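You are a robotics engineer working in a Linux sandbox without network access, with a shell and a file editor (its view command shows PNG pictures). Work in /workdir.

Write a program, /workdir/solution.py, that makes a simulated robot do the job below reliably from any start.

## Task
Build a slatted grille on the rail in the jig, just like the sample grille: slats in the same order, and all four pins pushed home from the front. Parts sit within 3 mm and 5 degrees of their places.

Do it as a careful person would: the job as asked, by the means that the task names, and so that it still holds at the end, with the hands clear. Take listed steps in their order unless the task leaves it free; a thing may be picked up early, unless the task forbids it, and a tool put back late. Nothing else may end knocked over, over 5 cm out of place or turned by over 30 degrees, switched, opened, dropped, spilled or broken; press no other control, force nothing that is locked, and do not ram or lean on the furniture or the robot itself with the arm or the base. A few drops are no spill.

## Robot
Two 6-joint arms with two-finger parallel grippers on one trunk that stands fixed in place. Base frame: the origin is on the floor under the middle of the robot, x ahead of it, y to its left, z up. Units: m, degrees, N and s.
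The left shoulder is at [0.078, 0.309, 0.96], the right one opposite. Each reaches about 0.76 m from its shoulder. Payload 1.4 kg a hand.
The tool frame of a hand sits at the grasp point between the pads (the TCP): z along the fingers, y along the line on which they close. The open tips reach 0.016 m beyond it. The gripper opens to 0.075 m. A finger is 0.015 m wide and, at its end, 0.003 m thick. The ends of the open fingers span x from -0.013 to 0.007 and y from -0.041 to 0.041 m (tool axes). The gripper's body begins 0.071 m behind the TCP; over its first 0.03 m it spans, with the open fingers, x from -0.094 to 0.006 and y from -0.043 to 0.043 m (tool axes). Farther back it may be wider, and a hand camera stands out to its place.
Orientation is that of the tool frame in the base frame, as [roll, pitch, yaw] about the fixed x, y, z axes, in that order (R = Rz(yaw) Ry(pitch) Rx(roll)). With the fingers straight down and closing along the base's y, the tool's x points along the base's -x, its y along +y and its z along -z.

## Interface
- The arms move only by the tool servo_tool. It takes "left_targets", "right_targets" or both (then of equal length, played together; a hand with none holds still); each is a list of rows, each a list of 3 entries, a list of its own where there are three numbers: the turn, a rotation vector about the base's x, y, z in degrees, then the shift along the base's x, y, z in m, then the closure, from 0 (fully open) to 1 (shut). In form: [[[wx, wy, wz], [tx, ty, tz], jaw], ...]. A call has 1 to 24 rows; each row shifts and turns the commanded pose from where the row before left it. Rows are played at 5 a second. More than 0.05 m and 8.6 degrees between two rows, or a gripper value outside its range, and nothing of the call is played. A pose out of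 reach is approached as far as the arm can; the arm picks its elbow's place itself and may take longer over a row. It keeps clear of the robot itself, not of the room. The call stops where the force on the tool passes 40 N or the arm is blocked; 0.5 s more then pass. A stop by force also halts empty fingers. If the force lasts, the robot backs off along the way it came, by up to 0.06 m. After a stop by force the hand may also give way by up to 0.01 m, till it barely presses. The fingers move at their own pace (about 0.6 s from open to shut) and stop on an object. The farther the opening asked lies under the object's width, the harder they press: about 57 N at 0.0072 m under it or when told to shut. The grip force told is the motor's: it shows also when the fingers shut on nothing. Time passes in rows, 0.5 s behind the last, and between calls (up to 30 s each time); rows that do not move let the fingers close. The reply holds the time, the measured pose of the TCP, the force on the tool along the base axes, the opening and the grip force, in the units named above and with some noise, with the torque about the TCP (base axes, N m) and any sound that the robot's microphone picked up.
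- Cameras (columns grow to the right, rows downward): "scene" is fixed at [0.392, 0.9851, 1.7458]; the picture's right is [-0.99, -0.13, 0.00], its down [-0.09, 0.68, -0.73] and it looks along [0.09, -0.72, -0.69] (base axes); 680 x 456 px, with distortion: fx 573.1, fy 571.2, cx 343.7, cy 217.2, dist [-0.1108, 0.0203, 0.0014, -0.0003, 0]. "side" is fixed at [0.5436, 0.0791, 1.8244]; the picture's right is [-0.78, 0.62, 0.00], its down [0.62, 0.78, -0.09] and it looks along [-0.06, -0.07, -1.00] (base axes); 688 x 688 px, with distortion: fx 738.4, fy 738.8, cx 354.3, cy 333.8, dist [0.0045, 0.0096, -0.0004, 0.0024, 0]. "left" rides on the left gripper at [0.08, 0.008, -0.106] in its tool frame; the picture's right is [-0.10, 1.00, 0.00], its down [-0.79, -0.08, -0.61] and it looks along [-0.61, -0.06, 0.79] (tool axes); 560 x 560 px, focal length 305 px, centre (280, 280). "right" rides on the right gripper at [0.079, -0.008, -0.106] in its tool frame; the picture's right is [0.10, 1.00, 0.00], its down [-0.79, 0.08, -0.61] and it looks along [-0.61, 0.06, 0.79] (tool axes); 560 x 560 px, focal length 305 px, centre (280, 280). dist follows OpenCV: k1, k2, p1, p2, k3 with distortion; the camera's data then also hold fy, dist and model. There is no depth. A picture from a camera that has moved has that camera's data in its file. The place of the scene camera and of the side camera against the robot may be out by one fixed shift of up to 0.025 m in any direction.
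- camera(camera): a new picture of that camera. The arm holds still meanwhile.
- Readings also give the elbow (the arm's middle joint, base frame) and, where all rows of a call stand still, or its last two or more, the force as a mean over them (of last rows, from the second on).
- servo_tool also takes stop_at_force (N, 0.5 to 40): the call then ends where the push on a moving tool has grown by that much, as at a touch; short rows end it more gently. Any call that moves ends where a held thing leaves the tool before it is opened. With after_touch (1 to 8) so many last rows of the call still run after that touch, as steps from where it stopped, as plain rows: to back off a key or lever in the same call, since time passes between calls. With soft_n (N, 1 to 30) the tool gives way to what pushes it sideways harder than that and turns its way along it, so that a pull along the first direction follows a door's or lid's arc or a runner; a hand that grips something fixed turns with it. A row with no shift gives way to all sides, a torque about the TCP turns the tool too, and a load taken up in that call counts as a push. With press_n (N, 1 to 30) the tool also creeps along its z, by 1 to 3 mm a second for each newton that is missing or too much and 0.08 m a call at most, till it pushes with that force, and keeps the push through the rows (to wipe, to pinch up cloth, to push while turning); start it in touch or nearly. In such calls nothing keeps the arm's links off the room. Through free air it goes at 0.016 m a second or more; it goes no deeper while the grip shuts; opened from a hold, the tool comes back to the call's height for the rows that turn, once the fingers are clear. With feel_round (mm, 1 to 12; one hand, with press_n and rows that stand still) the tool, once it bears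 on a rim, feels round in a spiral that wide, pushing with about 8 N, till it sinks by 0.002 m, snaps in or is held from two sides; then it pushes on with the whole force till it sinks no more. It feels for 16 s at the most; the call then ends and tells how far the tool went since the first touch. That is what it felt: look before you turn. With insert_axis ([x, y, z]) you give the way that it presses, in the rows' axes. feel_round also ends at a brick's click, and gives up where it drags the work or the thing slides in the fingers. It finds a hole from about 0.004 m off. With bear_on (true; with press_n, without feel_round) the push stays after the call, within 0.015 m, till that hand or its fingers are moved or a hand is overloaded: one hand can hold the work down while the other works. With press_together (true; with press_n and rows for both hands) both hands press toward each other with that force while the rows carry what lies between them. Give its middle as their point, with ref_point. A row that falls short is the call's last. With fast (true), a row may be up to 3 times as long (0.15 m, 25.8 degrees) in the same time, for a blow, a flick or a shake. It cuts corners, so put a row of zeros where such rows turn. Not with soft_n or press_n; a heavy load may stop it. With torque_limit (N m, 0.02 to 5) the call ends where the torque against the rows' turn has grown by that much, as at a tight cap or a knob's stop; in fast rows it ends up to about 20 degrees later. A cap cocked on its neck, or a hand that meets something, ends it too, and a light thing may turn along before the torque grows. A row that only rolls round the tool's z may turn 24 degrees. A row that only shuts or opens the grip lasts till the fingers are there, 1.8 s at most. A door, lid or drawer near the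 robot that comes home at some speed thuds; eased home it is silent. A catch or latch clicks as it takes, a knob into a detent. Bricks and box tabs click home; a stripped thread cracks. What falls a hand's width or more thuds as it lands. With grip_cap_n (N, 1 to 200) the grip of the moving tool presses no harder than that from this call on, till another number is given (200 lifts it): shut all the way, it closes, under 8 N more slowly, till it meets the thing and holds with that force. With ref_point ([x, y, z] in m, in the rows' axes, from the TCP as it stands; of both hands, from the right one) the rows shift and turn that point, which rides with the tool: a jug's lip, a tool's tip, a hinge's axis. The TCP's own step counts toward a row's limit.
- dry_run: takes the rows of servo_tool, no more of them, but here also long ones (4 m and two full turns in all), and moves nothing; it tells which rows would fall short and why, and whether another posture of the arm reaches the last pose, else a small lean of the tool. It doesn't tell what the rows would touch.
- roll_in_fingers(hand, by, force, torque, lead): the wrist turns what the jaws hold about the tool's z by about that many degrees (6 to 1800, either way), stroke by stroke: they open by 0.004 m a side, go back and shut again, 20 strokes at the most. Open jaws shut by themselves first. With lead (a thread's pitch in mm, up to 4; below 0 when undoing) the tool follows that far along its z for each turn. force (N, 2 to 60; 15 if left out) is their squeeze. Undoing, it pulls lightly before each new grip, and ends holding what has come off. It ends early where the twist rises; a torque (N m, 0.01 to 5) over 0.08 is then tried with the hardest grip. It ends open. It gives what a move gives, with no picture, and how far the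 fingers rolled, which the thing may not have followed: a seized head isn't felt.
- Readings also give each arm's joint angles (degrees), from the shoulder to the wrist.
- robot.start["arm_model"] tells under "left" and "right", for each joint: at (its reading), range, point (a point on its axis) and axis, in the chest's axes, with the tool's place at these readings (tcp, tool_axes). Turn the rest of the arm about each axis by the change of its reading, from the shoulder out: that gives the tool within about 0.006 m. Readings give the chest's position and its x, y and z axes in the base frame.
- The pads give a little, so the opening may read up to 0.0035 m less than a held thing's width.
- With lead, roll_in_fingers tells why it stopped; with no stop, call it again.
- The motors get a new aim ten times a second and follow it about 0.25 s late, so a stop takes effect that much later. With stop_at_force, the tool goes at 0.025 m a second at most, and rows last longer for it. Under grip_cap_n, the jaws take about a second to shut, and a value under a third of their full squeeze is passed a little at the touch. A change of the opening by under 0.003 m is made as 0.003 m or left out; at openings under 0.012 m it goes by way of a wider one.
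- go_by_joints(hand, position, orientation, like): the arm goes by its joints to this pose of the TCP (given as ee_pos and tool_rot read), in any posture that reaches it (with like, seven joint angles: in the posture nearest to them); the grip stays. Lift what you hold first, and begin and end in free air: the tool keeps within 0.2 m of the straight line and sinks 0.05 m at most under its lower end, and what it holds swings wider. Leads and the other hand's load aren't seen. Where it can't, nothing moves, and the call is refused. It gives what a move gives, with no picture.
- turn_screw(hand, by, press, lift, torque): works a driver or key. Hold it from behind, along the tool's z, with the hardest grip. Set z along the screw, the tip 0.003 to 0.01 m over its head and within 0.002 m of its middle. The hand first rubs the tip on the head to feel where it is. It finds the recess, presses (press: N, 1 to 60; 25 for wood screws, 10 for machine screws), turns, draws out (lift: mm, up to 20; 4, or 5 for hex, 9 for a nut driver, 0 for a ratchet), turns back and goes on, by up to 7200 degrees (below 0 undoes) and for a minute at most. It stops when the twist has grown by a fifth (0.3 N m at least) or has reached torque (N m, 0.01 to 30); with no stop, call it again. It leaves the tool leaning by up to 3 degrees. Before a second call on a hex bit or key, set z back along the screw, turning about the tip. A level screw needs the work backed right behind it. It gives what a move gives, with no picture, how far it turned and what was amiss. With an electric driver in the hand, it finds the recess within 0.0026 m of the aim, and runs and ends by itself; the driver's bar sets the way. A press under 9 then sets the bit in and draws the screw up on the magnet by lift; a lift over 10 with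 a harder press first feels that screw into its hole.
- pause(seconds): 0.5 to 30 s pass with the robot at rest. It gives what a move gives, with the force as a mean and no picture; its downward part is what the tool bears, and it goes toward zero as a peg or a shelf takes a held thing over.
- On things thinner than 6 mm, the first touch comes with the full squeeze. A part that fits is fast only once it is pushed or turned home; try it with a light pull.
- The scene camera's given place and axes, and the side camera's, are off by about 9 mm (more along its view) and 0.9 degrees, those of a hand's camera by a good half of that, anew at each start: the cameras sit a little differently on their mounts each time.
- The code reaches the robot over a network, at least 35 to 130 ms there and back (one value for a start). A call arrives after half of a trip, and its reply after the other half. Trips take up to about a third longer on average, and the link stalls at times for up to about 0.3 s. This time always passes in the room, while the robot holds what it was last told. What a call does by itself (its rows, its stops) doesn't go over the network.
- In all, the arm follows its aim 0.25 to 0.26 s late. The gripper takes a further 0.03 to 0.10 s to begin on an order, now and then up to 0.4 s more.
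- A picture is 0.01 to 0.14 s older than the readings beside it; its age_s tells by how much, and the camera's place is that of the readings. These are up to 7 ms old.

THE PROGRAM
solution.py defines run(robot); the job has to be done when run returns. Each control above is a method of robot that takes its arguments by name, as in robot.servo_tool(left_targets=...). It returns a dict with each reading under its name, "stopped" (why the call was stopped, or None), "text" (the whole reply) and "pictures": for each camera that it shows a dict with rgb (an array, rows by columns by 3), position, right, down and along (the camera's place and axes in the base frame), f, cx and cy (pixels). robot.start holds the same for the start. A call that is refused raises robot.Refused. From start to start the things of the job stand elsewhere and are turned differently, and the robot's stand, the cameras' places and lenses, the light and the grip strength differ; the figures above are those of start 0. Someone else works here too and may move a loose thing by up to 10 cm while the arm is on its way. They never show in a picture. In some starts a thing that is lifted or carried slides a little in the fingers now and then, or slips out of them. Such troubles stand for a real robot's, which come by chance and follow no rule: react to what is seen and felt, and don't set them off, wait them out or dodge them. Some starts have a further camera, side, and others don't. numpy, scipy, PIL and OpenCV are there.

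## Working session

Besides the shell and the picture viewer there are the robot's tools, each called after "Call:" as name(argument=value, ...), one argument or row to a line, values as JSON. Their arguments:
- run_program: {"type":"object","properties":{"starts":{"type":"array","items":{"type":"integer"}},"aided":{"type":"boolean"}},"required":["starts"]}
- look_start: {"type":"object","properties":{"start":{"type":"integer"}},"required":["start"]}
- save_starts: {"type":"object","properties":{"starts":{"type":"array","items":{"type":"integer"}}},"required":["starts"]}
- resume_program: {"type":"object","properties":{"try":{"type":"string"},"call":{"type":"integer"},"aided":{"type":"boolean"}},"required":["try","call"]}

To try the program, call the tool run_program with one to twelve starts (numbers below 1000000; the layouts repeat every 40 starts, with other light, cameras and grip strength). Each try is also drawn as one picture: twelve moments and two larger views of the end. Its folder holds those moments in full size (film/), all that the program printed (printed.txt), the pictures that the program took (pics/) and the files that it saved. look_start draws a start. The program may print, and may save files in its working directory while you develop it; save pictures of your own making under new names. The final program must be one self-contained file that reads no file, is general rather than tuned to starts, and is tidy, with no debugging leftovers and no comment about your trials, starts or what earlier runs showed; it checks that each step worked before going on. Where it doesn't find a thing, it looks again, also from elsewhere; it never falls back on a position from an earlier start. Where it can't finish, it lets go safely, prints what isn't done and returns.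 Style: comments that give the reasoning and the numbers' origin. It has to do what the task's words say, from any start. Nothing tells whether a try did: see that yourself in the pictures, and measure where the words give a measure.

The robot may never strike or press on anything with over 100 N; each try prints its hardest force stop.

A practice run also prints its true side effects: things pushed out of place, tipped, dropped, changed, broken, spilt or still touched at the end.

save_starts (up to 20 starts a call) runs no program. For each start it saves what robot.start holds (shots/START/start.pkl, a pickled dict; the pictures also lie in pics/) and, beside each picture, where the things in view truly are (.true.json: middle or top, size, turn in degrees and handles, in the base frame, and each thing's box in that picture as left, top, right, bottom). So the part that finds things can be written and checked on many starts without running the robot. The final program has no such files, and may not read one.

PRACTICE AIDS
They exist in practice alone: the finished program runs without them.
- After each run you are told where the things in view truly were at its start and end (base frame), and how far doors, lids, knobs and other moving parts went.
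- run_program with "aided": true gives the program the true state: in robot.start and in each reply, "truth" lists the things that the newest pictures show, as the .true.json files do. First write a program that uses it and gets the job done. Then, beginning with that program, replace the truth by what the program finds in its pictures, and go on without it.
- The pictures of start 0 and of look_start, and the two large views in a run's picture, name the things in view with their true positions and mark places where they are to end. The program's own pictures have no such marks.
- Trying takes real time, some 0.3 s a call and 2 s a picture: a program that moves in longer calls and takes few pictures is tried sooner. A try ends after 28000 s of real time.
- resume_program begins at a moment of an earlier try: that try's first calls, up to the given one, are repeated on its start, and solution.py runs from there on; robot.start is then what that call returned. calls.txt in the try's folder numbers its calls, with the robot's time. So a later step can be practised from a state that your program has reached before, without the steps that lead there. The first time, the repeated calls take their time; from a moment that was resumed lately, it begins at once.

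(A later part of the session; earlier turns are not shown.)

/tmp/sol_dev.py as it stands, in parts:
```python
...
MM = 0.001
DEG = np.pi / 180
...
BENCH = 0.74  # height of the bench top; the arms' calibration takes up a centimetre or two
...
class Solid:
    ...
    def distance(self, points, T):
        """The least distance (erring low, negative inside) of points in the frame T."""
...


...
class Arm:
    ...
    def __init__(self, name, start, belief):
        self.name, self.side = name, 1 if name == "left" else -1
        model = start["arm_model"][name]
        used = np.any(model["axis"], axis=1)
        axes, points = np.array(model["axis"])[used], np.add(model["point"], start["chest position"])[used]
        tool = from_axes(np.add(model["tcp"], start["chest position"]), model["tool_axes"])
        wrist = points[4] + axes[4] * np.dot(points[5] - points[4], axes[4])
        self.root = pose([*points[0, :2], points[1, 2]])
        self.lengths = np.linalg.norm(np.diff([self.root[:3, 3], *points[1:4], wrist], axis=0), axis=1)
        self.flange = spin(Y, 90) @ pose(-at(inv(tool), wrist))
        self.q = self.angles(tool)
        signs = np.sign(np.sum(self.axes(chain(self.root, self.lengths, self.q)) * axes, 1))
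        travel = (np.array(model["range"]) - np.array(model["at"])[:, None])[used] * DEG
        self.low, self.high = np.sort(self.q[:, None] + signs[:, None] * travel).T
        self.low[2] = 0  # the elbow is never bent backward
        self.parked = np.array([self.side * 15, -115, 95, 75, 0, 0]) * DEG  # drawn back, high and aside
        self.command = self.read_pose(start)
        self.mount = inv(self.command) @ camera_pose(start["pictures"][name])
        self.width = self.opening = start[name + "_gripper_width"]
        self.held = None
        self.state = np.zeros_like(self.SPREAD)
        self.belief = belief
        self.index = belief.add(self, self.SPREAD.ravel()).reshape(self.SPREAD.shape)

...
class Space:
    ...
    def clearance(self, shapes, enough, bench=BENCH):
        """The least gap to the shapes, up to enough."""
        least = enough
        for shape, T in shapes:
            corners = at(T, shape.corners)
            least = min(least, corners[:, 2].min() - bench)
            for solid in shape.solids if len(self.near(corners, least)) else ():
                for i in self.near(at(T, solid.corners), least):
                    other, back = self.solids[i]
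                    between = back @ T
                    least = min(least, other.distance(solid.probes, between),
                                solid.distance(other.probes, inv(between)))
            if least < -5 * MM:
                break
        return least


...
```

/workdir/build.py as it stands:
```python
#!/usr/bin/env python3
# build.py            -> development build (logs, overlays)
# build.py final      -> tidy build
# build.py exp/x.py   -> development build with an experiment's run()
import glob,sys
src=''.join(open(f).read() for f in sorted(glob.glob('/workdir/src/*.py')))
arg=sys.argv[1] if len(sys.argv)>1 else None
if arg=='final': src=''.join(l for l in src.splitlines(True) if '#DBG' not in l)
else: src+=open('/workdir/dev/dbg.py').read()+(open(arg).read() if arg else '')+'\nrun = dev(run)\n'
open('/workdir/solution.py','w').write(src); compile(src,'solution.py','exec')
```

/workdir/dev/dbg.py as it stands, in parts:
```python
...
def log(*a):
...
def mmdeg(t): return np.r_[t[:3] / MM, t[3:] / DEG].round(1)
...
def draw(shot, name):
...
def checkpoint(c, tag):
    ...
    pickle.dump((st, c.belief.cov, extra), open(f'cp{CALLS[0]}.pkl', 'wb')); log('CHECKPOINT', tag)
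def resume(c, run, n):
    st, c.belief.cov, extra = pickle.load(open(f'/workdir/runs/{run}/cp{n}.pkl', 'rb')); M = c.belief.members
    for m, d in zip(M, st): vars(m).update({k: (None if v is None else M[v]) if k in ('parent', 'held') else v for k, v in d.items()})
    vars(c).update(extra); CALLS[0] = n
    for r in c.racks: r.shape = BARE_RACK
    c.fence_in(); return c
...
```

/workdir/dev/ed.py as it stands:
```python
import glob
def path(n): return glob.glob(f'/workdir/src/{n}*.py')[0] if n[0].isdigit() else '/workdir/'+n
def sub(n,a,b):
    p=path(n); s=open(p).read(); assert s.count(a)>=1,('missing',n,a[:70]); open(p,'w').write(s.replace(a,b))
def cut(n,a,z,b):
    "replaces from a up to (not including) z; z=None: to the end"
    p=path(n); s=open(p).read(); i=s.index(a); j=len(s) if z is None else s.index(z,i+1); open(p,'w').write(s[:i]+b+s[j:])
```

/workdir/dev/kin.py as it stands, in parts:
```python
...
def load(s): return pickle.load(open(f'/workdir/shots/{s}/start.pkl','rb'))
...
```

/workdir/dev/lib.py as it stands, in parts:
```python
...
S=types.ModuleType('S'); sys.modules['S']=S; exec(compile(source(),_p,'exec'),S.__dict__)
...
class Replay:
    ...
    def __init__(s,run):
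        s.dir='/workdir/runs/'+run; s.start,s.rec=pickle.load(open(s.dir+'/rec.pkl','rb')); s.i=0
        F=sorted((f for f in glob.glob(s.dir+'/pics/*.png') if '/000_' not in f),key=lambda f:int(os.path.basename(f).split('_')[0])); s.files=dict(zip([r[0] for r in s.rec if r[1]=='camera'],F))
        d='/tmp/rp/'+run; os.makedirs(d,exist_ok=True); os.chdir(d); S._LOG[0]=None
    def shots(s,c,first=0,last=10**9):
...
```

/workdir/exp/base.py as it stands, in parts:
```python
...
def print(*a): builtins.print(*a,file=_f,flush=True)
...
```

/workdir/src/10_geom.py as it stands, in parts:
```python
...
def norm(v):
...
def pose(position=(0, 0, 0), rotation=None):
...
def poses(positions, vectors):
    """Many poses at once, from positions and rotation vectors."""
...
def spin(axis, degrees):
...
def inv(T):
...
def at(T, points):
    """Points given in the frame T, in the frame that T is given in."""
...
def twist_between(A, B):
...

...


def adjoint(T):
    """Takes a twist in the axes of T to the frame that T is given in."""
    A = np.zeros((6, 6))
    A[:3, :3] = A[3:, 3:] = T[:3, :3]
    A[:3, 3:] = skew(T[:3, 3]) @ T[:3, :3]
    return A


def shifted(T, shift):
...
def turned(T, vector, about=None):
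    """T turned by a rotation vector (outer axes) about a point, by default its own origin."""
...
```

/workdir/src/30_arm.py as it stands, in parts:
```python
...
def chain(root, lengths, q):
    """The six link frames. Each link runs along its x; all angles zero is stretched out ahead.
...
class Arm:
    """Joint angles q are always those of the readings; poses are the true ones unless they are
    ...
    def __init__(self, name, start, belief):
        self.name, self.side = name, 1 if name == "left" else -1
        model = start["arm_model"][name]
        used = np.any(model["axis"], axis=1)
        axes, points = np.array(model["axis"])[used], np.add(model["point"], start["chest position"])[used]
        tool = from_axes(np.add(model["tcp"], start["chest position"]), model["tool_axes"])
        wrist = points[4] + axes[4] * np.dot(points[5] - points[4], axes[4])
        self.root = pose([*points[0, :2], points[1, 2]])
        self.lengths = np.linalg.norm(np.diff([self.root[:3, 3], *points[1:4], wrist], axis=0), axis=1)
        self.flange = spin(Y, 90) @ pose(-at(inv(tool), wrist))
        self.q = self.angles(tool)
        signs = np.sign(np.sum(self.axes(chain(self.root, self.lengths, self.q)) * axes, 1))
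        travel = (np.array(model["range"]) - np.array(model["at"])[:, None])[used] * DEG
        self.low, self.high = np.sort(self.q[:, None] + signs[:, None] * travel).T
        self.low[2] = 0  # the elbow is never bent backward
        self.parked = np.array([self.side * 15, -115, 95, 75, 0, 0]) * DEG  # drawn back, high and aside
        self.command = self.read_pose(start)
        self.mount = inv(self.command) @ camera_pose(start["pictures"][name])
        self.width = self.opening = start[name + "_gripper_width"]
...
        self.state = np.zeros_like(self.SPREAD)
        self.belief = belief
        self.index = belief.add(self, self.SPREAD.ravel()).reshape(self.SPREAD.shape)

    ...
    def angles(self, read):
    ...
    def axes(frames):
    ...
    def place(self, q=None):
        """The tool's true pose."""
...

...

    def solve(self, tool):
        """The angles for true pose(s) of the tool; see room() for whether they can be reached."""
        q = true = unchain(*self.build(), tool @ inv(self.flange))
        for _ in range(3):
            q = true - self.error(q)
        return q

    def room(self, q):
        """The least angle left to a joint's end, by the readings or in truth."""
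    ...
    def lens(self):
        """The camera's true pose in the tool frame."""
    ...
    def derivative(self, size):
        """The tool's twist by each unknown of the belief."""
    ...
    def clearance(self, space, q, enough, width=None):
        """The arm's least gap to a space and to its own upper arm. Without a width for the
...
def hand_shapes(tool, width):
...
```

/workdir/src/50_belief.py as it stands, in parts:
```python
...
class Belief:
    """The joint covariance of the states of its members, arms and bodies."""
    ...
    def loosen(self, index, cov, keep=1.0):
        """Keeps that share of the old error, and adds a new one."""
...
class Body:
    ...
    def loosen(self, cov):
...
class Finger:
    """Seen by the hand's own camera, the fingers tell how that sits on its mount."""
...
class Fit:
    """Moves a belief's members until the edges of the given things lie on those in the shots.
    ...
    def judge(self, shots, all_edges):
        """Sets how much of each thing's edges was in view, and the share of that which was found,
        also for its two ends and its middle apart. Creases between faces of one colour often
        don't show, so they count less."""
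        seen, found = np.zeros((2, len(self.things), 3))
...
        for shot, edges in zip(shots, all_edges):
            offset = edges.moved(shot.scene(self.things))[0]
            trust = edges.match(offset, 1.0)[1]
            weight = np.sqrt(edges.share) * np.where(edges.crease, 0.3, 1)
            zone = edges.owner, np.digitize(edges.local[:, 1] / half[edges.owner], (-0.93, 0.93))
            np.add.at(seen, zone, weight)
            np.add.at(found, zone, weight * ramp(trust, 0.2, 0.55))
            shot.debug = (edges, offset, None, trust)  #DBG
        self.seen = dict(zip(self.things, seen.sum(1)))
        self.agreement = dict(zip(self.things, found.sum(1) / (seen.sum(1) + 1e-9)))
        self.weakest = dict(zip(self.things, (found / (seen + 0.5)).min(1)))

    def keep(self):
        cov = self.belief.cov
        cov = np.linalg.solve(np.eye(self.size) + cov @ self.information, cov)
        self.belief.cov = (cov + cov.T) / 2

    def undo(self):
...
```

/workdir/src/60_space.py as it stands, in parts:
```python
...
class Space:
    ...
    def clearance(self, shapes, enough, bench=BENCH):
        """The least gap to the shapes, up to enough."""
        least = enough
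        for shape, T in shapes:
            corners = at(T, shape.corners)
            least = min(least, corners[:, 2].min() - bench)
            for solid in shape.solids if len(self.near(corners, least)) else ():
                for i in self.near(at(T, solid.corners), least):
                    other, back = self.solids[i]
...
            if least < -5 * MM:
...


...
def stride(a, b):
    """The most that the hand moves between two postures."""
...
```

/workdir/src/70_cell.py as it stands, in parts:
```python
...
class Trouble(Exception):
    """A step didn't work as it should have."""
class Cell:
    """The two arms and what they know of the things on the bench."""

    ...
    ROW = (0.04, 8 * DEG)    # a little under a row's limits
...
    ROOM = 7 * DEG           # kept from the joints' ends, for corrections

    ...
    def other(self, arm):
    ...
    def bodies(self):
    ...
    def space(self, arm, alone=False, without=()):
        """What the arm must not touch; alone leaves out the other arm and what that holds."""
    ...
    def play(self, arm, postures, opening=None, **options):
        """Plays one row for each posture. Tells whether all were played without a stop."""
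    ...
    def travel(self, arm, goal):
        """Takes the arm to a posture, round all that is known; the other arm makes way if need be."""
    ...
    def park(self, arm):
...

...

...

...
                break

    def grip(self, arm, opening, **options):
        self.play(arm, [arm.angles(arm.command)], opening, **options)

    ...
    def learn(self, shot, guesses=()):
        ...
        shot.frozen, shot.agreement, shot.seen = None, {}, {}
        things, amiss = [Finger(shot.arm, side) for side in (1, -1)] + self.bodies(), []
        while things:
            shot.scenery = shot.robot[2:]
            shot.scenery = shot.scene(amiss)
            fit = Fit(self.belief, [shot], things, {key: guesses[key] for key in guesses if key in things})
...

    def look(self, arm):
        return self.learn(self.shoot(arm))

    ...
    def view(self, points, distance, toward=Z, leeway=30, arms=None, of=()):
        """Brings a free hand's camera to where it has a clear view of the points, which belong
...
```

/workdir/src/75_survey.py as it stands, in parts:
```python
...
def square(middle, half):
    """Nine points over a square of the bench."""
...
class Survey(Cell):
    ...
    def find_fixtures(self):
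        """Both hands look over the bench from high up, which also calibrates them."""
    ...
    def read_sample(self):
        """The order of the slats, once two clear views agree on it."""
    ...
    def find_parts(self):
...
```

```bash
cd /workdir && cat > /tmp/e.py <<'E'
from ed import *
sub('50','half = np.array([thing.shape.solids[0].corners[:, 1].max() for thing in self.things])','half = np.array([np.abs(thing.shape.solids[0].corners[:, 1]).max() for thing in self.things])')
sub('10','''def adjoint(T):''','''def between(A, B, shares):
    """Poses on the straight way from A to B."""
    steps = np.outer(shares, twist_between(A, B))
    return A @ poses(steps[:, :3], steps[:, 3:])


def adjoint(T):''')
sub('60','''                    between = back @ T
                    least = min(least, other.distance(solid.probes, between),
                                solid.distance(other.probes, inv(between)))''','''                    relative = back @ T
                    least = min(least, other.distance(solid.probes, relative),
                                solid.distance(other.probes, inv(relative)))''')
sub('70','''    def grip(self, arm''','''    def slide(self, arm, tools, shake=0.0, **options):
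        """Plays true poses of the tool, one a row. A joint sticks until its command is some 0.3
        degrees off; shaking the commands (degrees, for each row) lets it creep to their mean."""
        postures = arm.solve(np.array(tools)) + arm.lead
        if arm.room(postures).min() < DEG:
            raise Trouble(f"out of the {arm.name} arm's reach")
        swing = np.multiply(shake, DEG) * (-1) ** np.arange(len(tools))
        swing[-1] = 0
        return self.play(arm, postures + np.outer(swing, self.SHAKE), **options)

    def glide(self, arm, tool, step=8 * MM, shake=0.0, **options):
        """Takes the tool straight to a pose, by a step a row."""
        start = arm.aim()
        twist = twist_between(start, tool)
        count = math.ceil(max(norm(twist[:3]), 0.1 * norm(twist[3:])) / step + 0.01)
        return self.slide(arm, between(start, tool, np.arange(1, count + 1) / count), shake, **options)

    def settle(self, arm, tool, within=0.5 * MM, shake=0.8):
        """Brings the tool to rest at a pose in free air. Where it stops short, as under a load,
        the command leads it by that much from then on."""
        for _ in range(4):
            start = arm.aim()
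            count = math.ceil(norm(twist_between(start, tool) * (1, 1, 1, 0.15, 0.15, 0.15)) / (10 * MM))
            tools = between(start, tool, np.minimum(np.arange(1, count + 9) / max(count, 1), 1))
            if not self.slide(arm, tools, np.r_[np.zeros(count), np.linspace(shake, 0.1, 8)]):
                raise Trouble(f"the {arm.name} hand met something")
            miss = norm((arm.place() - tool)[:3, 3])
            arm.lead = np.clip(arm.lead + 0.5 * (arm.solve(tool) - arm.q), -0.6 * DEG, 0.6 * DEG)
            log("  settle", mmdeg(twist_between(tool, arm.place())), "lead", (arm.lead / DEG).round(2))  #DBG
            if miss < within:
                break

    def grip(self, arm''')
sub('70','''    ROOM = 7 * DEG ''','''    SHAKE = np.array([1, 1, 1, -1, -1, 1])  # the joints' shares in a shake
    ROOM = 7 * DEG ''')
sub('30','''        self.held = None
''','''        self.held, self.lead = None, np.zeros(6)
''')
sub('30','''    def solve(self, tool):''','''    def aim(self):
        """The true pose that the tool was last sent to."""
        return self.place(self.angles(self.command) - self.lead)

    def solve(self, tool):''')
E
PYTHONPATH=dev python3 /tmp/e.py
cat > /tmp/a.py <<'E'
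from lib import *
st=pickle.load(open('/workdir/shots/2/start.pkl','rb'))
b=S.Belief(); a=S.Arm('right',st,b)
m=st['arm_model']['right']; used=np.any(m['axis'],axis=1)
print(np.sign(np.sum(a.axes(S.chain(a.root,a.lengths,a.q))*np.array(m['axis'])[used],1)), a.lengths, a.root[:3,3], a.flange, np.degrees(a.low),np.degrees(a.high))
E
PYTHONPATH=dev python3 /tmp/a.py
cat > exp/t2.py <<'E'
def run(robot):
    c=resume(Survey(robot),'011_start2',55)
    for a in c.arms: a.lead=np.zeros(6)
    arm=c.arms[0]; c.park(c.arms[1]); c.grip(arm,6*MM)
    rng=np.random.default_rng(0)
    for tilt in (0,25,-30):
        R=pose(rotation=np.array([[-1,0,0],[0,1,0],[0,0,-1.]]))
        sp=c.space(arm); best=None
        for k in range(400):
            T=turned(turned(shifted(R,(rng.uniform(.27,.38),rng.uniform(-.05,.14),BENCH+.03)),Y*tilt*DEG),Z*rng.uniform(-1.2,0)); q=arm.solve(T)
            if arm.room(q)>.15:
                g=sp.clearance(hand_shapes(shifted(T,-Z*.022),.006),.03,bench=0)
                if best is None or g>best[0]: best=(g,T,q)
        g,T,q=best; log('tilt',tilt,g,T[:3,3])
        c.travel(arm,q); c.settle(arm,T); c.look(arm); c.settle(arm,T)
        for h in (20,16,12,8,4,0,-4):
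            c.glide(arm,shifted(T,Z*(h-30)*MM),1*MM,.4); z0=arm.place()[2,3]
            if h in (4,-4): c.look(arm)
            log('H',h,round((z0-BENCH)/MM,1),round((arm.place()[2,3]-BENCH)/MM,1),mmdeg(twist_between(T,arm.place())))
        c.glide(arm,T)
    # settling with different shake patterns, hand pointing forward
    T0=c.jig.place()@pose((-.02,.06,.2))@spin(Y,120); c.travel(arm,arm.solve(T0))
    for pat in ([1,1,1,-1,-1,1],[1,1,-1,1,-1,1],[.7,1,1,1,1,1],[.7,1,-1,-1,1,1]):
        Cell.SHAKE=np.array(pat); E=[];F=[]
        for k in range(6):
            T=shifted(T0,rng.uniform(-4,4,3)*MM); c.settle(arm,T,1); E.append((arm.place()-T)[:3,3]/MM)
            T=shifted(T,-Z*5*MM); c.glide(arm,T,.7*MM,.4); F.append((arm.place()-T)[:3,3]/MM)
        log('PAT',pat,np.sqrt(np.mean(np.square(E),0)).round(2),'glide',np.mean(F,0).round(2),np.std(F,0).round(2))
E
./build.py exp/t2.py
```

```text
Traceback (most recent call last):
  File "/tmp/a.py", line 1, in <module>
    from lib import *
  File "/workdir/dev/lib.py", line 1, in <module>
    import glob,types,numpy as np,cv2,pickle,os,sys
ModuleNotFoundError: No module named 'cv2'
```

Call:
resume_program(
  try="011_start2",
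  call=55,
  aided=true,
)

```text
start 2: the program ran to its end; ended at 103 s after 0 calls; force stops 0; side effects: none; picture: runs/012_start2/film.png
truly, at the start (base frame, m): grille stile middle [0.251, -0.079, 0.749], turned 10.0 degrees; grille stile middle [0.363, -0.015, 0.749], turned 6.0 degrees; white slat middle [0.255, -0.3, 0.754], turned -90.0 degrees; beech slat middle [0.255, 0.24, 0.758], turned -90.0 degrees; walnut slat middle [0.407, -0.3, 0.754], turned -90.0 degrees; beech slat middle [0.293, 0.24, 0.758], turned -90.0 degrees; white slat middle [0.293, -0.3, 0.754], turned -90.0 degrees; beech slat middle [0.331, 0.24, 0.758], turned -90.0 degrees; white slat middle [0.331, -0.3, 0.754], turned -90.0 degrees; beech slat middle [0.369, 0.24, 0.758], turned -90.0 degrees; walnut slat middle [0.445, -0.3, 0.754], turned -90.0 degrees; beech slat middle [0.407, 0.24, 0.758], turned -90.0 degrees; white slat middle [0.369, -0.3, 0.754], turned -90.0 degrees; top grille rail middle [0.629, -0.283, 0.756], turned -58.0 degrees; walnut pin middle [0.52, 0.307, 0.757], turned -90.0 degrees; walnut pin middle [0.52, 0.262, 0.757], turned -90.0 degrees
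truly, at the end (base frame, m): grille stile middle [0.251, -0.079, 0.749], turned 10.0 degrees; grille stile middle [0.363, -0.015, 0.749], turned 6.0 degrees; white slat middle [0.255, -0.3, 0.754], turned -90.0 degrees; beech slat middle [0.255, 0.24, 0.758], turned -90.0 degrees; walnut slat middle [0.407, -0.3, 0.754], turned -90.0 degrees; beech slat middle [0.293, 0.24, 0.758], turned -90.0 degrees; white slat middle [0.293, -0.3, 0.754], turned -90.0 degrees; beech slat middle [0.331, 0.24, 0.758], turned -90.0 degrees; white slat middle [0.331, -0.3, 0.754], turned -90.0 degrees; beech slat middle [0.369, 0.24, 0.758], turned -90.0 degrees; walnut slat middle [0.445, -0.3, 0.754], turned -90.0 degrees; beech slat middle [0.407, 0.24, 0.758], turned -90.0 degrees; white slat middle [0.369, -0.3, 0.754], turned -90.0 degrees; top grille rail middle [0.629, -0.283, 0.756], turned -58.0 degrees; walnut pin middle [0.52, 0.307, 0.757], turned -90.0 degrees; walnut pin middle [0.52, 0.262, 0.757], turned -90.0 degrees
pose(start["pictures"][name])
                                                 ~~~~~~~~~~~~~~~~~^^^^^^
KeyError: 'left'
```

```bash
cd /workdir && echo "PP=$PYTHONPATH"; cat > py <<'E'
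#!/bin/bash
PYTHONPATH=/workdir/dev:$PYTHONPATH exec python3 "$@"
E
chmod +x py; cat > /tmp/e.py <<'E'
from ed import *
sub('dev/dbg.py','''def resume(c, run, n):
''','''def resume(cls, robot, run, n):
    robot.start = pickle.load(open(f'/workdir/runs/{run}/rec.pkl', 'rb'))[0]; c = cls(robot)
''')
sub('exp/t2.py',"resume(Survey(robot),","resume(Survey,robot,")
E
./py /tmp/e.py; ./py /tmp/a.py; ./build.py exp/t2.py
```

```text
[ 1.  1.  1.  1. -1.  1.] [0.02   0.264  0.2523 0.074 ] [ 0.0601 -0.3001  0.96  ] [[ 0.      0.      1.      0.1663]
 [ 0.      1.      0.     -0.0001]
 [-1.      0.      0.     -0.0441]
 [ 0.      0.      0.      1.    ]] [-148.     -177.9946    0.      -74.2458  -88.0016 -117.9949] [173.      28.0054 161.2399 101.7542  87.9984 118.0051]
```

Call:
resume_program(
  try="011_start2",
  call=55,
  aided=true,
)

```text
start 2: the program ran to its end; ended at 332 s after 111 calls; force stops 0; side effects: none; picture: runs/013_start2/film.png
truly, at the start (base frame, m): grille stile middle [0.251, -0.079, 0.749], turned 10.0 degrees; grille stile middle [0.363, -0.015, 0.749], turned 6.0 degrees; white slat middle [0.255, -0.3, 0.754], turned -90.0 degrees; beech slat middle [0.255, 0.24, 0.758], turned -90.0 degrees; walnut slat middle [0.407, -0.3, 0.754], turned -90.0 degrees; beech slat middle [0.293, 0.24, 0.758], turned -90.0 degrees; white slat middle [0.293, -0.3, 0.754], turned -90.0 degrees; beech slat middle [0.331, 0.24, 0.758], turned -90.0 degrees; white slat middle [0.331, -0.3, 0.754], turned -90.0 degrees; beech slat middle [0.369, 0.24, 0.758], turned -90.0 degrees; walnut slat middle [0.445, -0.3, 0.754], turned -90.0 degrees; beech slat middle [0.407, 0.24, 0.758], turned -90.0 degrees; white slat middle [0.369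, -0.3, 0.754], turned -90.0 degrees; top grille rail middle [0.629, -0.283, 0.756], turned -58.0 degrees; walnut pin middle [0.52, 0.307, 0.757], turned -90.0 degrees; walnut pin middle [0.52, 0.262, 0.757], turned -90.0 degrees
truly, at the end (base frame, m): grille stile middle [0.251, -0.079, 0.749], turned 10.0 degrees; grille stile middle [0.363, -0.015, 0.749], turned 6.0 degrees; white slat middle [0.255, -0.3, 0.754], turned -90.0 degrees; beech slat middle [0.255, 0.24, 0.758], turned -90.0 degrees; walnut slat middle [0.407, -0.3, 0.754], turned -90.0 degrees; beech slat middle [0.293, 0.24, 0.758], turned -90.0 degrees; white slat middle [0.293, -0.3, 0.754], turned -90.0 degrees; beech slat middle [0.331, 0.24, 0.758], turned -90.0 degrees; white slat middle [0.331, -0.3, 0.754], turned -90.0 degrees; beech slat middle [0.369, 0.24, 0.758], turned -90.0 degrees; walnut slat middle [0.445, -0.3, 0.754], turned -90.0 degrees; beech slat middle [0.407, 0.24, 0.758], turned -90.0 degrees; white slat middle [0.369, -0.3, 0.754], turned -90.0 degrees; top grille rail middle [0.629, -0.283, 0.756], turned -58.0 degrees; walnut pin middle [0.52, 0.307, 0.757], turned -90.0 degrees; walnut pin middle [0.52, 0.262, 0.757], turned -90.0 degrees
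```

```bash
cd /workdir; grep -E "tilt|\] H|PAT|pic|real|Error" runs/013_start2/out.txt | cut -c1-130; sed -n 4,26p runs/013_start2/out.txt | cut -c1-140
```

```text
[57] tilt 0 0.026022444615152653 [0.2731 0.0867 0.77  ]
[63]  pic l cam [-1.1 -0.8  1.8  0.1 -0.2 -0.1] F:0.94 F:0.94 ji:0.40 ra:0.22 st:0.44 st:0.42 besl:0.01 besl:0.45 besl:0.78 besl:0
[68] H 20 22.0 22.0 [ 0.   0.9  8.  -0.2 -0.   0.2]
[69] H 16 17.8 17.8 [-1.8  1.5 12.2 -0.3 -0.6 -0.1]
[70] H 12 14.4 14.4 [-2.5  0.2 15.6 -0.3 -0.5  0. ]
[71] H 8 13.3 13.3 [-1.4  1.1 16.7 -0.3 -0.3 -0.2]
[73]  pic l cam [-0.8  0.3 -0.   0.1 -0.2 -0. ] F:0.94 F:0.97 ji:0.42 ra:0.24 st:0.41 st:0.42 besl:0.02 besl:0.74 besl:0.49
[73] H 4 13.1 13.1 [-1.1 -0.7 16.9 -0.4 -0.1  0.1]
[74] H 0 13.3 13.3 [-1.8  0.3 16.7 -0.2 -0.1 -0.1]
[76]  pic l cam [ 0.1 -0.3 -0.3  0.1 -0.  -0. ] F:0.93 F:0.97 ji:0.49 ra:0.24 st:0.40 st:0.40 besl:0.05 besl:0.73 besl:0.52
[76] H -4 12.8 12.7 [-0.5 -0.3 17.3 -0.3  0.3 -0.1]
[77] tilt 25 0.005145245752281844 [0.2718 0.1336 0.77  ]
[83]  pic l cam [ 0.7 -0.7 -1.   0.2  0.1  0.1] F:0.59 F:0.97 ji:0.21 ra:0.50 st:0.32 st:0.11 besl:0.48 besl:0.42 besl:0.74 besl:0
[88] H 20 21.5 21.5 [-4.1  1.1  7.5  0.3 -0.2 -0.1]
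[89] H 16 17.4 17.4 [-5.1  0.9 11.5  0.1 -0.1 -0.1]
[90] H 12 17.2 17.2 [-8.   0.2 10.4 -0.4 -0.2  0. ]
[91] H 8 17.1 17.1 [-8.2  0.5 10.4 -0.4 -0.3 -0.1]
[93]  pic l cam [-0.4 -0.1 -0.5  0.1  0.   0.1] F:0.60 F:0.97 ji:0.06 ra:0.46 st:0.12 st:0.30 besl:0.43 besl:0.61 besl:0.12 besl:0
[93] H 4 16.4 16.6 [-7.5 -0.6 11.3 -0.6  0.1 -0.1]
[94] H 0 16.5 16.5 [-8.3  1.1 11.  -0.5  0.3  0.2]
[96]  pic l cam [-1.1 -0.1 -0.5  0.1 -0.1 -0.1] F:0.70 F:0.98 ji:0.00 ra:0.46 st:0.12 st:0.05 besl:0.49 besl:0.61 besl:0.12 besl:0
[96] H -4 16.4 16.3 [-8.4 -1.  11.2 -0.5  0.2  0.3]
[97] tilt -30 0.02318607799792416 [0.281  0.0353 0.77  ]
[103]  pic l cam [-1.  -1.6 -1.2  0.3 -0.2  0.2] F:0.85 F:0.97 ji:0.56 sagr:0.54 ra:0.86 st:0.47 st:0.52 whsl:0.98 whsl:0.85 whsl:
[108] H 20 21.0 21.0 [ 2.7  0.1  8.9 -0.1 -0.2  0.1]
[109] H 16 17.4 17.4 [ 7.1  0.5 10.5  0.  -0.1 -0. ]
[110] H 12 13.2 13.2 [ 8.4  0.3 14.6 -0.1  0.  -0.1]
[111] H 8 12.5 12.5 [ 7.7  0.7 15.7 -0.1 -0.2 -0.1]
[113]  pic l cam [ 5.2 -1.3 -2.1 -0.4 -2.2  1.1] F:0.91 F:0.97 ji:0.45 sagr:0.57 ra:0.70 st:0.76 st:0.53 whsl:0.85 whsl:0.81 whsl:
[113] H 4 12.1 12.1 [10.7  6.2 14.4  0.8 -0.7  2.2]
[114] H 0 12.0 12.0 [ 9.9  4.5 15.1 -1.1  0.1  0.9]
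[116]  pic l cam [ 6.2  1.   2.4 -0.3 -1.4  0.7] F:0.90 F:0.97 ji:0.45 sagr:1.00 ra:0.76 st:0.79 st:0.50 whsl:0.91 whsl:0.87 whsl:
[116] H -4 11.7 12.2 [ 8.  10.4 15.9 -0.6 -0.2  2.2]
[130] PAT [1, 1, 1, -1, -1, 1] [0.99 0.27 1.72] glide [-0.45 -0.99  0.93] [0.94 1.04 1.11]
[142] PAT [1, 1, -1, 1, -1, 1] [0.85 0.79 1.07] glide [-0.49 -0.44  1.55] [0.51 0.58 0.59]
[154] PAT [0.7, 1, 1, 1, 1, 1] [0.66 0.87 1.21] glide [-0.32 -0.12 -0.4 ] [1.14 1.11 0.99]
[166] PAT [0.7, 1, -1, -1, 1, 1] [0.88 0.71 0.76] glide [ 0.25 -0.14  1.99] [0.46 0.7  0.7 ]
[166] real 147 cpu 5
[58]  mv l 11 t=111 err [ 1.9 -0.6  2.6] [-0.6 -0.1 -0.2] F [-4.3, 5.4, 1.1] w 4.6 0.1  
[59]  mv l 9 t=113 err [0.9 0.5 0.7] [ 0.1 -0.1 -0. ] F [1.5, -0.9, -0.6] w 4.6 0.0  
[59]   settle [ 0.1  1.  -0.7 -0.1  0.   0. ] lead [-0.05  0.04  0.03 -0.06 -0.07 -0.07]
[60]  mv l 9 t=116 err [ 0.3  1.6 -1.4] [ 0.1  0.  -0.1] F [-0.1, -0.3, 0.7] w 4.6 0.1  
[60]   settle [1.3 0.5 1.8 0.1 0.1 0. ] lead [-0.12 -0.05 -0.09  0.1  -0.06 -0.17]
[61]  mv l 9 t=118 err [ 0.3 -0.1 -0.1] [-0.3 -0.2  0. ] F [0.0, -0.6, 0.5] w 4.6 0.1  
[61]   settle [-0.9 -0.5 -0.4 -0.  -0.4 -0.1] lead [-0.08  0.07 -0.2   0.28 -0.01 -0.1 ]
[62]  mv l 9 t=121 err [ 1.6 -0.3 -0.1] [-0.2 -0.1  0. ] F [-0.3, -1.0, 0.3] w 4.6 0.1  
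[62]   settle [-1.2  0.9 -0.2  0.1 -0.1 -0.1] lead [-0.14 -0.   -0.03  0.21  0.03 -0.13]
[63]  pic l cam [-1.1 -0.8  1.8  0.1 -0.2 -0.1] F:0.94 F:0.94 ji:0.40 ra:0.22 st:0.44 st:0.42 besl:0.01 besl:0.45 besl:0.78 besl:0.72
[64]  mv l 9 t=124 err [-0.7  0.5 -0.3] [ 0.1 -0.  -0.1] F [0.1, 0.4, 0.5] w 4.6 0.1  
[64]   settle [ 1.1 -1.2 -0.  -0.1  0.3  0.1] lead [-0.04  0.02 -0.1   0.14 -0.04 -0.09]
[65]  mv l 9 t=126 err [ 0.4  1.4 -0. ] [ 0.1 -0.1  0.1] F [-0.3, 1.1, -0.2] w 4.6 0.1  
[65]   settle [ 0.9  0.7 -0.2 -0.1  0.1 -0.2] lead [-0.1   0.07 -0.15  0.11 -0.08 -0.07]
[66]  mv l 9 t=129 err [ 0.6 -0.  -0.3] [0.  0.1 0.1] F [0.1, 1.2, -0.2] w 4.6 0.0  
[66]   settle [-0.9 -0.1  0.1  0.1  0.1 -0.1] lead [-0.1  -0.06  0.03 -0.   -0.03 -0.03]
[67]  mv l 9 t=131 err [-2.3  2.9 -1.2] [0.2 0.5 0. ] F [-4.0, 4.5, 0.9] w 4.6 0.0  
[67]   settle [ 3.3 -1.4  1.   0.3  0.4  0. ] lead [-0.13 -0.01 -0.25 -0.    0.06 -0.07]
[68]  mv l 10 t=134 err [-0.1  2.1  1.3] [ 0.2  0.1 -0.2] F [-0.5, 1.0, 0.2] w 4.6 0.1  
[68] H 20 22.0 22.0 [ 0.   0.9  8.  -0.2 -0.   0.2]
[69]  mv l 5 t=135 err [1.2 0.7 1.1] [-0.3 -0.3  0.1] F [-2.3, 1.6, 1.6] w 4.6 0.0  
[69] H 16 17.8 17.8 [-1.8  1.5 12.2 -0.3 -0.6 -0.1]
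[70]  mv l 5 t=137 err [ 0.4 -0.5  1.7] [-0.2 -0.2  0. ] F [1.4, -0.2, 2.7] w 4.6 0.1  
```

```bash
cd /workdir && python3 dev/mont.py dev/a.png 2 0.6 runs/013_start2/o0063.jpg runs/013_start2/o0076.jpg runs/013_start2/o0096.jpg runs/013_start2/o0116.jpg
```

```text
(no output)
```

View /workdir/dev/a.png

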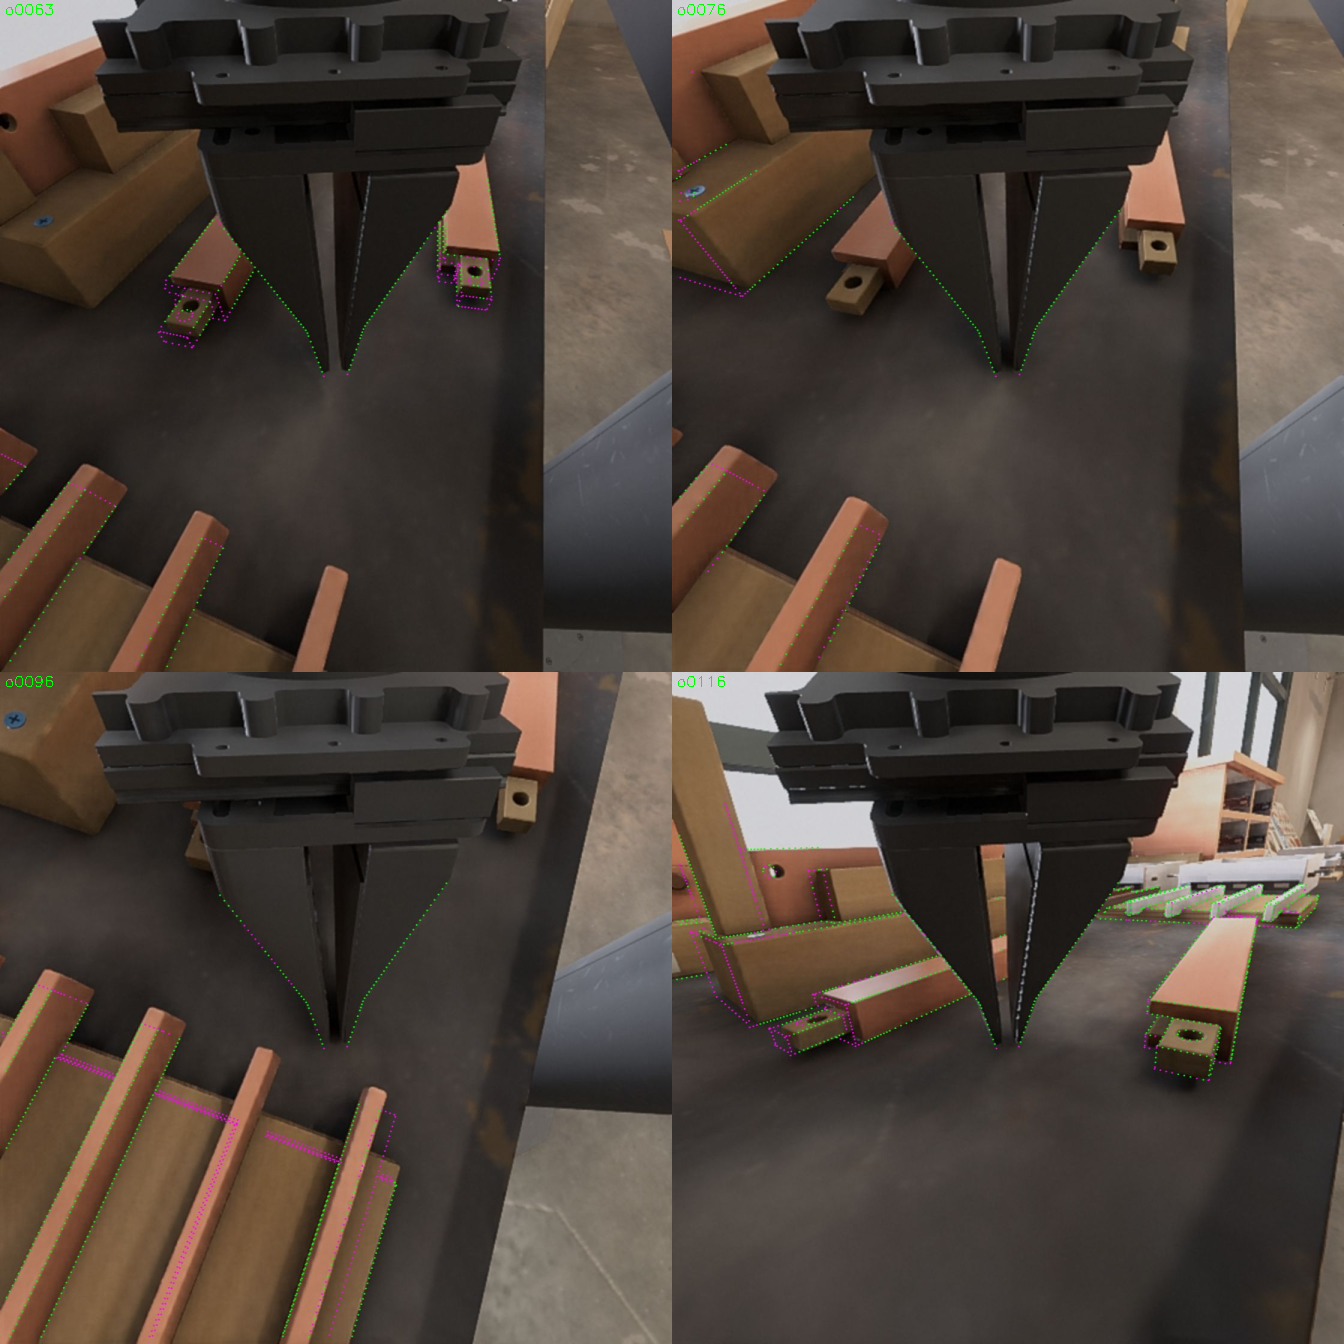

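```bash
cd /workdir && ls runs/013_start2/pics | head -30 | tr '\n' ' '; cat > /tmp/a.py <<'E'
from lib import *
from S import *
R=Replay('013_start2'); c=S.resume(S.Survey,R,'011_start2',55)
for shot in R.shots(c):
    a=shot.arm; n=len(c.belief.cov); shot.frozen=None
    L=a.derivative(n)-adjoint(inv(a.place())@c.jig.place())@c.jig.derivative(n)
    sd=np.sqrt(np.diag(L@c.belief.cov@L.T))
    cov=c.belief.cov.copy(); T0=a.place()
    c.belief.loosen(a.index[a.WANDER],np.diag((np.array([.5,.5,.5,1,1,1])*DEG)**2))
    things=[Finger(a,s) for s in(1,-1)]+c.bodies(); shot.scenery=shot.robot[2:]
    f=Fit(c.belief,[shot],things,rounds=((20,16,14,12),)+Fit.ROUNDS)
    print(S.CALLS[0],'q',(a.q/DEG).round(),'sd',mmdeg(sd),'\n   d',mmdeg(twist_between(T0,a.place())),'dq',(f.change[a.index[a.WANDER]]/DEG).round(2),'z',round((a.place()[2,3]-BENCH)/MM,1),[round(f.agreement[t],2) for t in things if f.seen[t]>5])
    S.draw(shot,f'/tmp/o{S.CALLS[0]}.jpg')
    f.undo(); c.belief.cov=cov
E
./py /tmp/a.py | sed 's/np.float64//g'
```

```text
072_right.json 072_right.png 082_left.json 082_left.png 094_left.json 094_left.png 098_left.json 098_left.png 106_left.json 106_left.png 118_left.json 118_left.png 122_left.json 122_left.png 130_left.json 130_left.png 142_left.json 142_left.png 145_left.json 145_left.png 63 q [-46. -58. 102.  47.  -0.  20.] sd [0.7 0.6 0.6 0.1 0.1 0.2] 
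   d [ 3.4  1.1 -3.   0.   0.5  0.5] dq [ 0.23 -0.54  0.14  0.88  0.12  0.74] z 33.0 [(0.49), (0.1), (0.08), (0.03), (0.0), (0.01), (0.36), (0.13), (0.0), (0.0)]
73 q [-47. -56. 103.  43.   0.  19.] sd [0.8 0.6 0.6 0.1 0.1 0.2] 
   d [  5.8  -0.4 -14.5   0.5   1.3  -0. ] dq [ 0.25 -2.   -0.54  3.92 -0.02  0.21] z 28.7 [(0.94), (0.94), (0.92), (0.72), (0.85), (0.92), (0.49), (1.0), (0.77), (1.0)]
76 q [-47. -56. 102.  43.   0.  19.] sd [0.8 0.6 0.6 0.1 0.1 0.2] 
   d [ 5.4 -0.1  0.3 -0.4  1.  -0. ] dq [-0.1  -0.08  0.54  0.33  0.67 -0.16] z 13.5 [(0.94), (0.97), (0.97), (0.83), (0.81), (0.91), (0.41), (0.45), (1.0)]
83 q [-45. -44.  87.  71.   8.  19.] sd [0.8 0.6 0.9 0.1 0.2 0.2] 
   d [14.4  1.4  0.6  0.7  2.9  1.8] dq [ 0.65 -0.02  0.63  2.27  0.58  1.99] z 37.0 [(0.95), (0.97), (0.11), (0.04), (0.07), (0.01), (0.01), (0.0), (0.02)]
93 q [-45. -41.  86.  69.   8.  19.] sd [0.8 0.6 1.  0.1 0.2 0.2] 
   d [14.7  0.9 -9.3  0.1  1.2 -0.4] dq [ 0.54 -2.2   1.11  2.31  0.53 -0.02] z 31.6 [(0.6), (0.96), (1.0), (0.72), (1.0), (1.0), (0.86), (1.0), (0.15), (1.0)]
96 q [-46. -41.  85.  69.   8.  19.] sd [0.8 0.6 1.  0.1 0.2 0.2] 
   d [ 6.5 -0.8  1.9 -0.1  1.1 -0.5] dq [ 0.13 -0.06  0.75  0.39  0.49 -0.57] z 17.3 [(0.58), (0.96), (0.94), (0.65), (1.0), (0.83), (1.0), (0.16), (1.0)]
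103 q [-49. -70. 124.   5.   1.  -3.] sd [1.  0.7 0.5 0.1 0.2 0.2] 
   d [-4.1 -3.7 -0.6  2.3 -1.5 -2.3] dq [ 0.89 -0.47  0.8  -2.02 -2.68 -1.48] z 33.1 [(0.23), (0.84), (0.03), (0.0), (0.02), (0.06), (0.11), (0.0), (0.1), (0.0), (0.08), (0.0), (0.0)]
113 q [-49. -66. 125.  -0.   2.  -3.] sd [1.1 0.8 0.6 0.1 0.2 0.2] 
   d [ -0.7   0.5 -15.9   0.4   1.    0.3] dq [ 0.21 -3.68  0.13  4.51 -0.57  0.53] z 28.4 [(0.87), (0.94), (0.95), (0.72), (0.9), (0.91), (0.94), (0.98), (0.89), (0.79), (0.93), (0.99)]
116 q [-51. -65. 124.   1.   5.  -6.] sd [1.1 0.8 0.6 0.1 0.2 0.2] 
   d [ 4.6  3.1 -1.6  2.2 -0.3  1.6] dq [ 1.39 -0.58  1.65 -1.65 -2.8   2.73] z 13.0 [(0.92), (0.96), (0.92), (0.76), (0.77), (0.91), (0.9), (0.87), (0.82), (0.94), (0.83), (0.97)]
```

```bash
cd /workdir && cat > /tmp/e.py <<'E'
from ed import *
sub('dev/lib.py',"s.files=dict(zip([r[0] for r in s.rec if r[1]=='camera'],F))","s.files=dict(zip([r[0] for r in s.rec if r[1]=='camera'][::-1],F[::-1]))")
E
./py /tmp/e.py; ./py /tmp/a.py | sed 's/np.float64//g; s/[()]//g'
```

```text
63 q [-46. -58. 102.  47.  -0.  20.] sd [0.7 0.6 0.6 0.1 0.1 0.2] 
   d [ 5.4  0.2  1.2 -0.2  0.9 -0.1] dq [ 0.1   0.1   0.48  0.23  0.51 -0.05] z 28.7 [0.94, 0.94, 0.92, 0.73, 0.84, 0.92, 0.51, 1.0, 0.8, 1.0]
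73 q [-47. -56. 103.  43.   0.  19.] sd [0.8 0.6 0.6 0.1 0.1 0.2] 
   d [ 5.5 -0.2  0.7 -0.3  1.2 -0.1] dq [-0.09  0.18  0.26  0.64  0.67 -0.27] z 13.5 [0.94, 0.97, 0.97, 0.83, 0.82, 0.91, 0.4, 0.45, 1.0]
76 q [-47. -56. 102.  43.   0.  19.] sd [0.8 0.6 0.6 0.1 0.1 0.2] 
   d [ 5.5 -0.   0.4 -0.2  1.1 -0.2] dq [-0.01  0.07  0.32  0.6   0.57 -0.25] z 13.5 [0.94, 0.96, 0.97, 0.84, 0.86, 0.92, 0.49, 0.45, 1.0]
83 q [-45. -44.  87.  71.   8.  19.] sd [0.8 0.6 0.9 0.1 0.2 0.2] 
   d [ 5.3  0.8  2.5 -0.2  1.  -0.3] dq [ 0.25  0.11  0.56  0.24  0.62 -0.32] z 31.6 [0.6, 0.96, 1.0, 0.73, 1.0, 1.0, 0.87, 1.0, 0.15, 1.0]
93 q [-45. -41.  86.  69.   8.  19.] sd [0.8 0.6 1.  0.1 0.2 0.2] 
   d [ 5.2 -0.2  2.1 -0.2  1.1 -0.1] dq [ 0.08  0.12  0.52  0.35  0.53 -0.28] z 17.3 [0.58, 0.96, 0.94, 0.65, 1.0, 0.83, 1.0, 0.16, 1.0]
96 q [-46. -41.  85.  69.   8.  19.] sd [0.8 0.6 1.  0.1 0.2 0.2] 
   d [ 6.3 -0.6  1.9  0.   1.4 -0.2] dq [ 0.13  0.17  0.46  0.69  0.46 -0.34] z 17.2 [0.68, 0.98, 0.97, 0.64, 0.85, 0.83, 1.0, 0.16, 1.0]
103 q [-49. -70. 124.   5.   1.  -3.] sd [1.  0.7 0.5 0.1 0.2 0.2] 
   d [ 4.9  1.  -0.3  0.1  0.3  0.2] dq [ 0.18 -0.05  0.73 -0.37 -0.19  0.33] z 28.4 [0.86, 0.94, 0.95, 0.72, 0.89, 0.9, 0.93, 0.98, 0.89, 0.79, 0.92, 0.99]
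113 q [-49. -66. 125.  -0.   2.  -3.] sd [1.1 0.8 0.6 0.1 0.2 0.2] 
   d [ 4.9  0.4 -1.4  0.1  0.4  0.3] dq [ 0.02 -0.24  0.79 -0.22 -0.06  0.19] z 13.0 [0.93, 0.96, 0.92, 0.8, 0.77, 0.91, 0.9, 0.88, 0.82, 0.94, 0.82, 0.97]
116 q [-51. -65. 124.   1.   5.  -6.] sd [1.1 0.8 0.6 0.1 0.2 0.2] 
   d [ 4.5  2.8 -1.5 -0.1  0.3  0.2] dq [ 0.34 -0.33  0.84 -0.25 -0.07  0.38] z 13.0 [0.91, 1.0, 0.92, 0.9, 0.82, 0.89, 0.91, 0.9, 0.81, 0.95, 0.84, 0.98, 0.92]
```

```bash
cd /workdir && cat > /tmp/e.py <<'E'
from ed import *
sub('70','''        things, amiss = [Finger(shot.arm, side) for side in (1, -1)] + self.bodies(), []
''','''        things, amiss = [Finger(shot.arm, side) for side in (1, -1)] + self.bodies(), []
        if not guesses:
            self.admit_surprise(shot, things)
''')
sub('70','''    def look(self, arm):''','''    def admit_surprise(self, shot, things):
        """In a posture unlike the earlier ones, the arm may be farther out than the belief allows.
        If the picture agrees better with such an error, the belief is widened to allow it."""
        shot.scenery, scores, cov = shot.robot[2:], [], self.belief.cov.copy()
        while len(scores) < 2 and max(scores, default=0) < 0.88:
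            if scores:
                self.belief.loosen(shot.arm.index[Arm.WANDER], np.diag(Arm.SURPRISE ** 2))
            fit = Fit(self.belief, [shot], things)
            fit.undo()
            scores.append(fit.overall(things[2:]))
        if scores[-1] < scores[0] + 0.04:
            self.belief.cov = cov
        else:  #DBG
            log("  SURPRISE", np.round(scores, 2))  #DBG

    def look(self, arm):''')
sub('30','''    EASY = ''','''    SURPRISE = np.array([.4, .4, .4, .8, .8, .8]) * DEG  # what is left at the worst
    EASY = ''')
sub('50','''    def keep(self):
        cov''','''    def overall(self, things):
        return sum(self.agreement[thing] * self.seen[thing] for thing in things) \\
            / (sum(self.seen[thing] for thing in things) + 1e-9)

    def keep(self):
        cov''')
E
./py /tmp/e.py
cat > exp/t3.py <<'E'
def run(robot):
    c=Survey(robot); c.find_fixtures(); c.order=c.read_sample(); c.find_parts(); checkpoint(c,'survey')
    rng=np.random.default_rng(0)
    pts=np.vstack([at(b.place(),b.shape.points[::25]) for b in [c.jig,c.block]+c.racks])
    for arm in c.arms:
        c.park(c.other(arm)); sp=c.space(arm); Q=[]
        while len(Q)<36:
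            pitch=(len(Q)%6)*22+rng.uniform(-8,8)
            q=np.array([rng.uniform(-65,25)*arm.side,rng.uniform(-90,-5),rng.uniform(20,135),0,rng.uniform(-60,60),rng.uniform(-105,105)]); q[3]=pitch-q[1]-q[2]; q=q*DEG
            if arm.room(q)<.12: continue
            T=arm.place(q); s=at(inv(T@arm.lens()),pts); u=s[:,:2]/s[:,2:]
            n=np.sum((s[:,2]>.05)&(s[:,2]<.3)&(np.abs(u[:,0])<.85)&(u[:,1]>-.85)&((u[:,1]<-.05)|((np.abs(u[:,0])>.35)&(u[:,1]<.4))))
            if n>35 and arm.clearance(sp,q,.02)>=.02: Q.append(q)
        while Q:
            q=Q.pop(int(np.argmin([stride(q,arm.q) for q in Q])))
            try: c.travel(arm,q); c.look(arm)
            except Trouble as e: log(e)
    # each hand seen by the other
    for arm in c.arms:
        o=c.other(arm); c.park(o)
        for roll,w in ((0,20),(90,40),(-90,10)):
            T=pose((.38,.03*arm.side,1.02))@spin(Z,-50*arm.side)@spin(Y,100)@spin(Z,roll); c.travel(arm,arm.solve(T)); c.grip(arm,w*MM)
            for way in ((0,-arm.side,1),(-1,-arm.side,.2),(-.3,-.3*arm.side,1)):
                try: c.look(c.view(at(T,[(0,0,0),(0,0,-.03)]),.14,way,15,[o])); log('HAND',arm.name)
                except Trouble as e: log(e)
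    checkpoint(c,'end')
E
./build.py exp/t3.py
```

```text
(no output)
```

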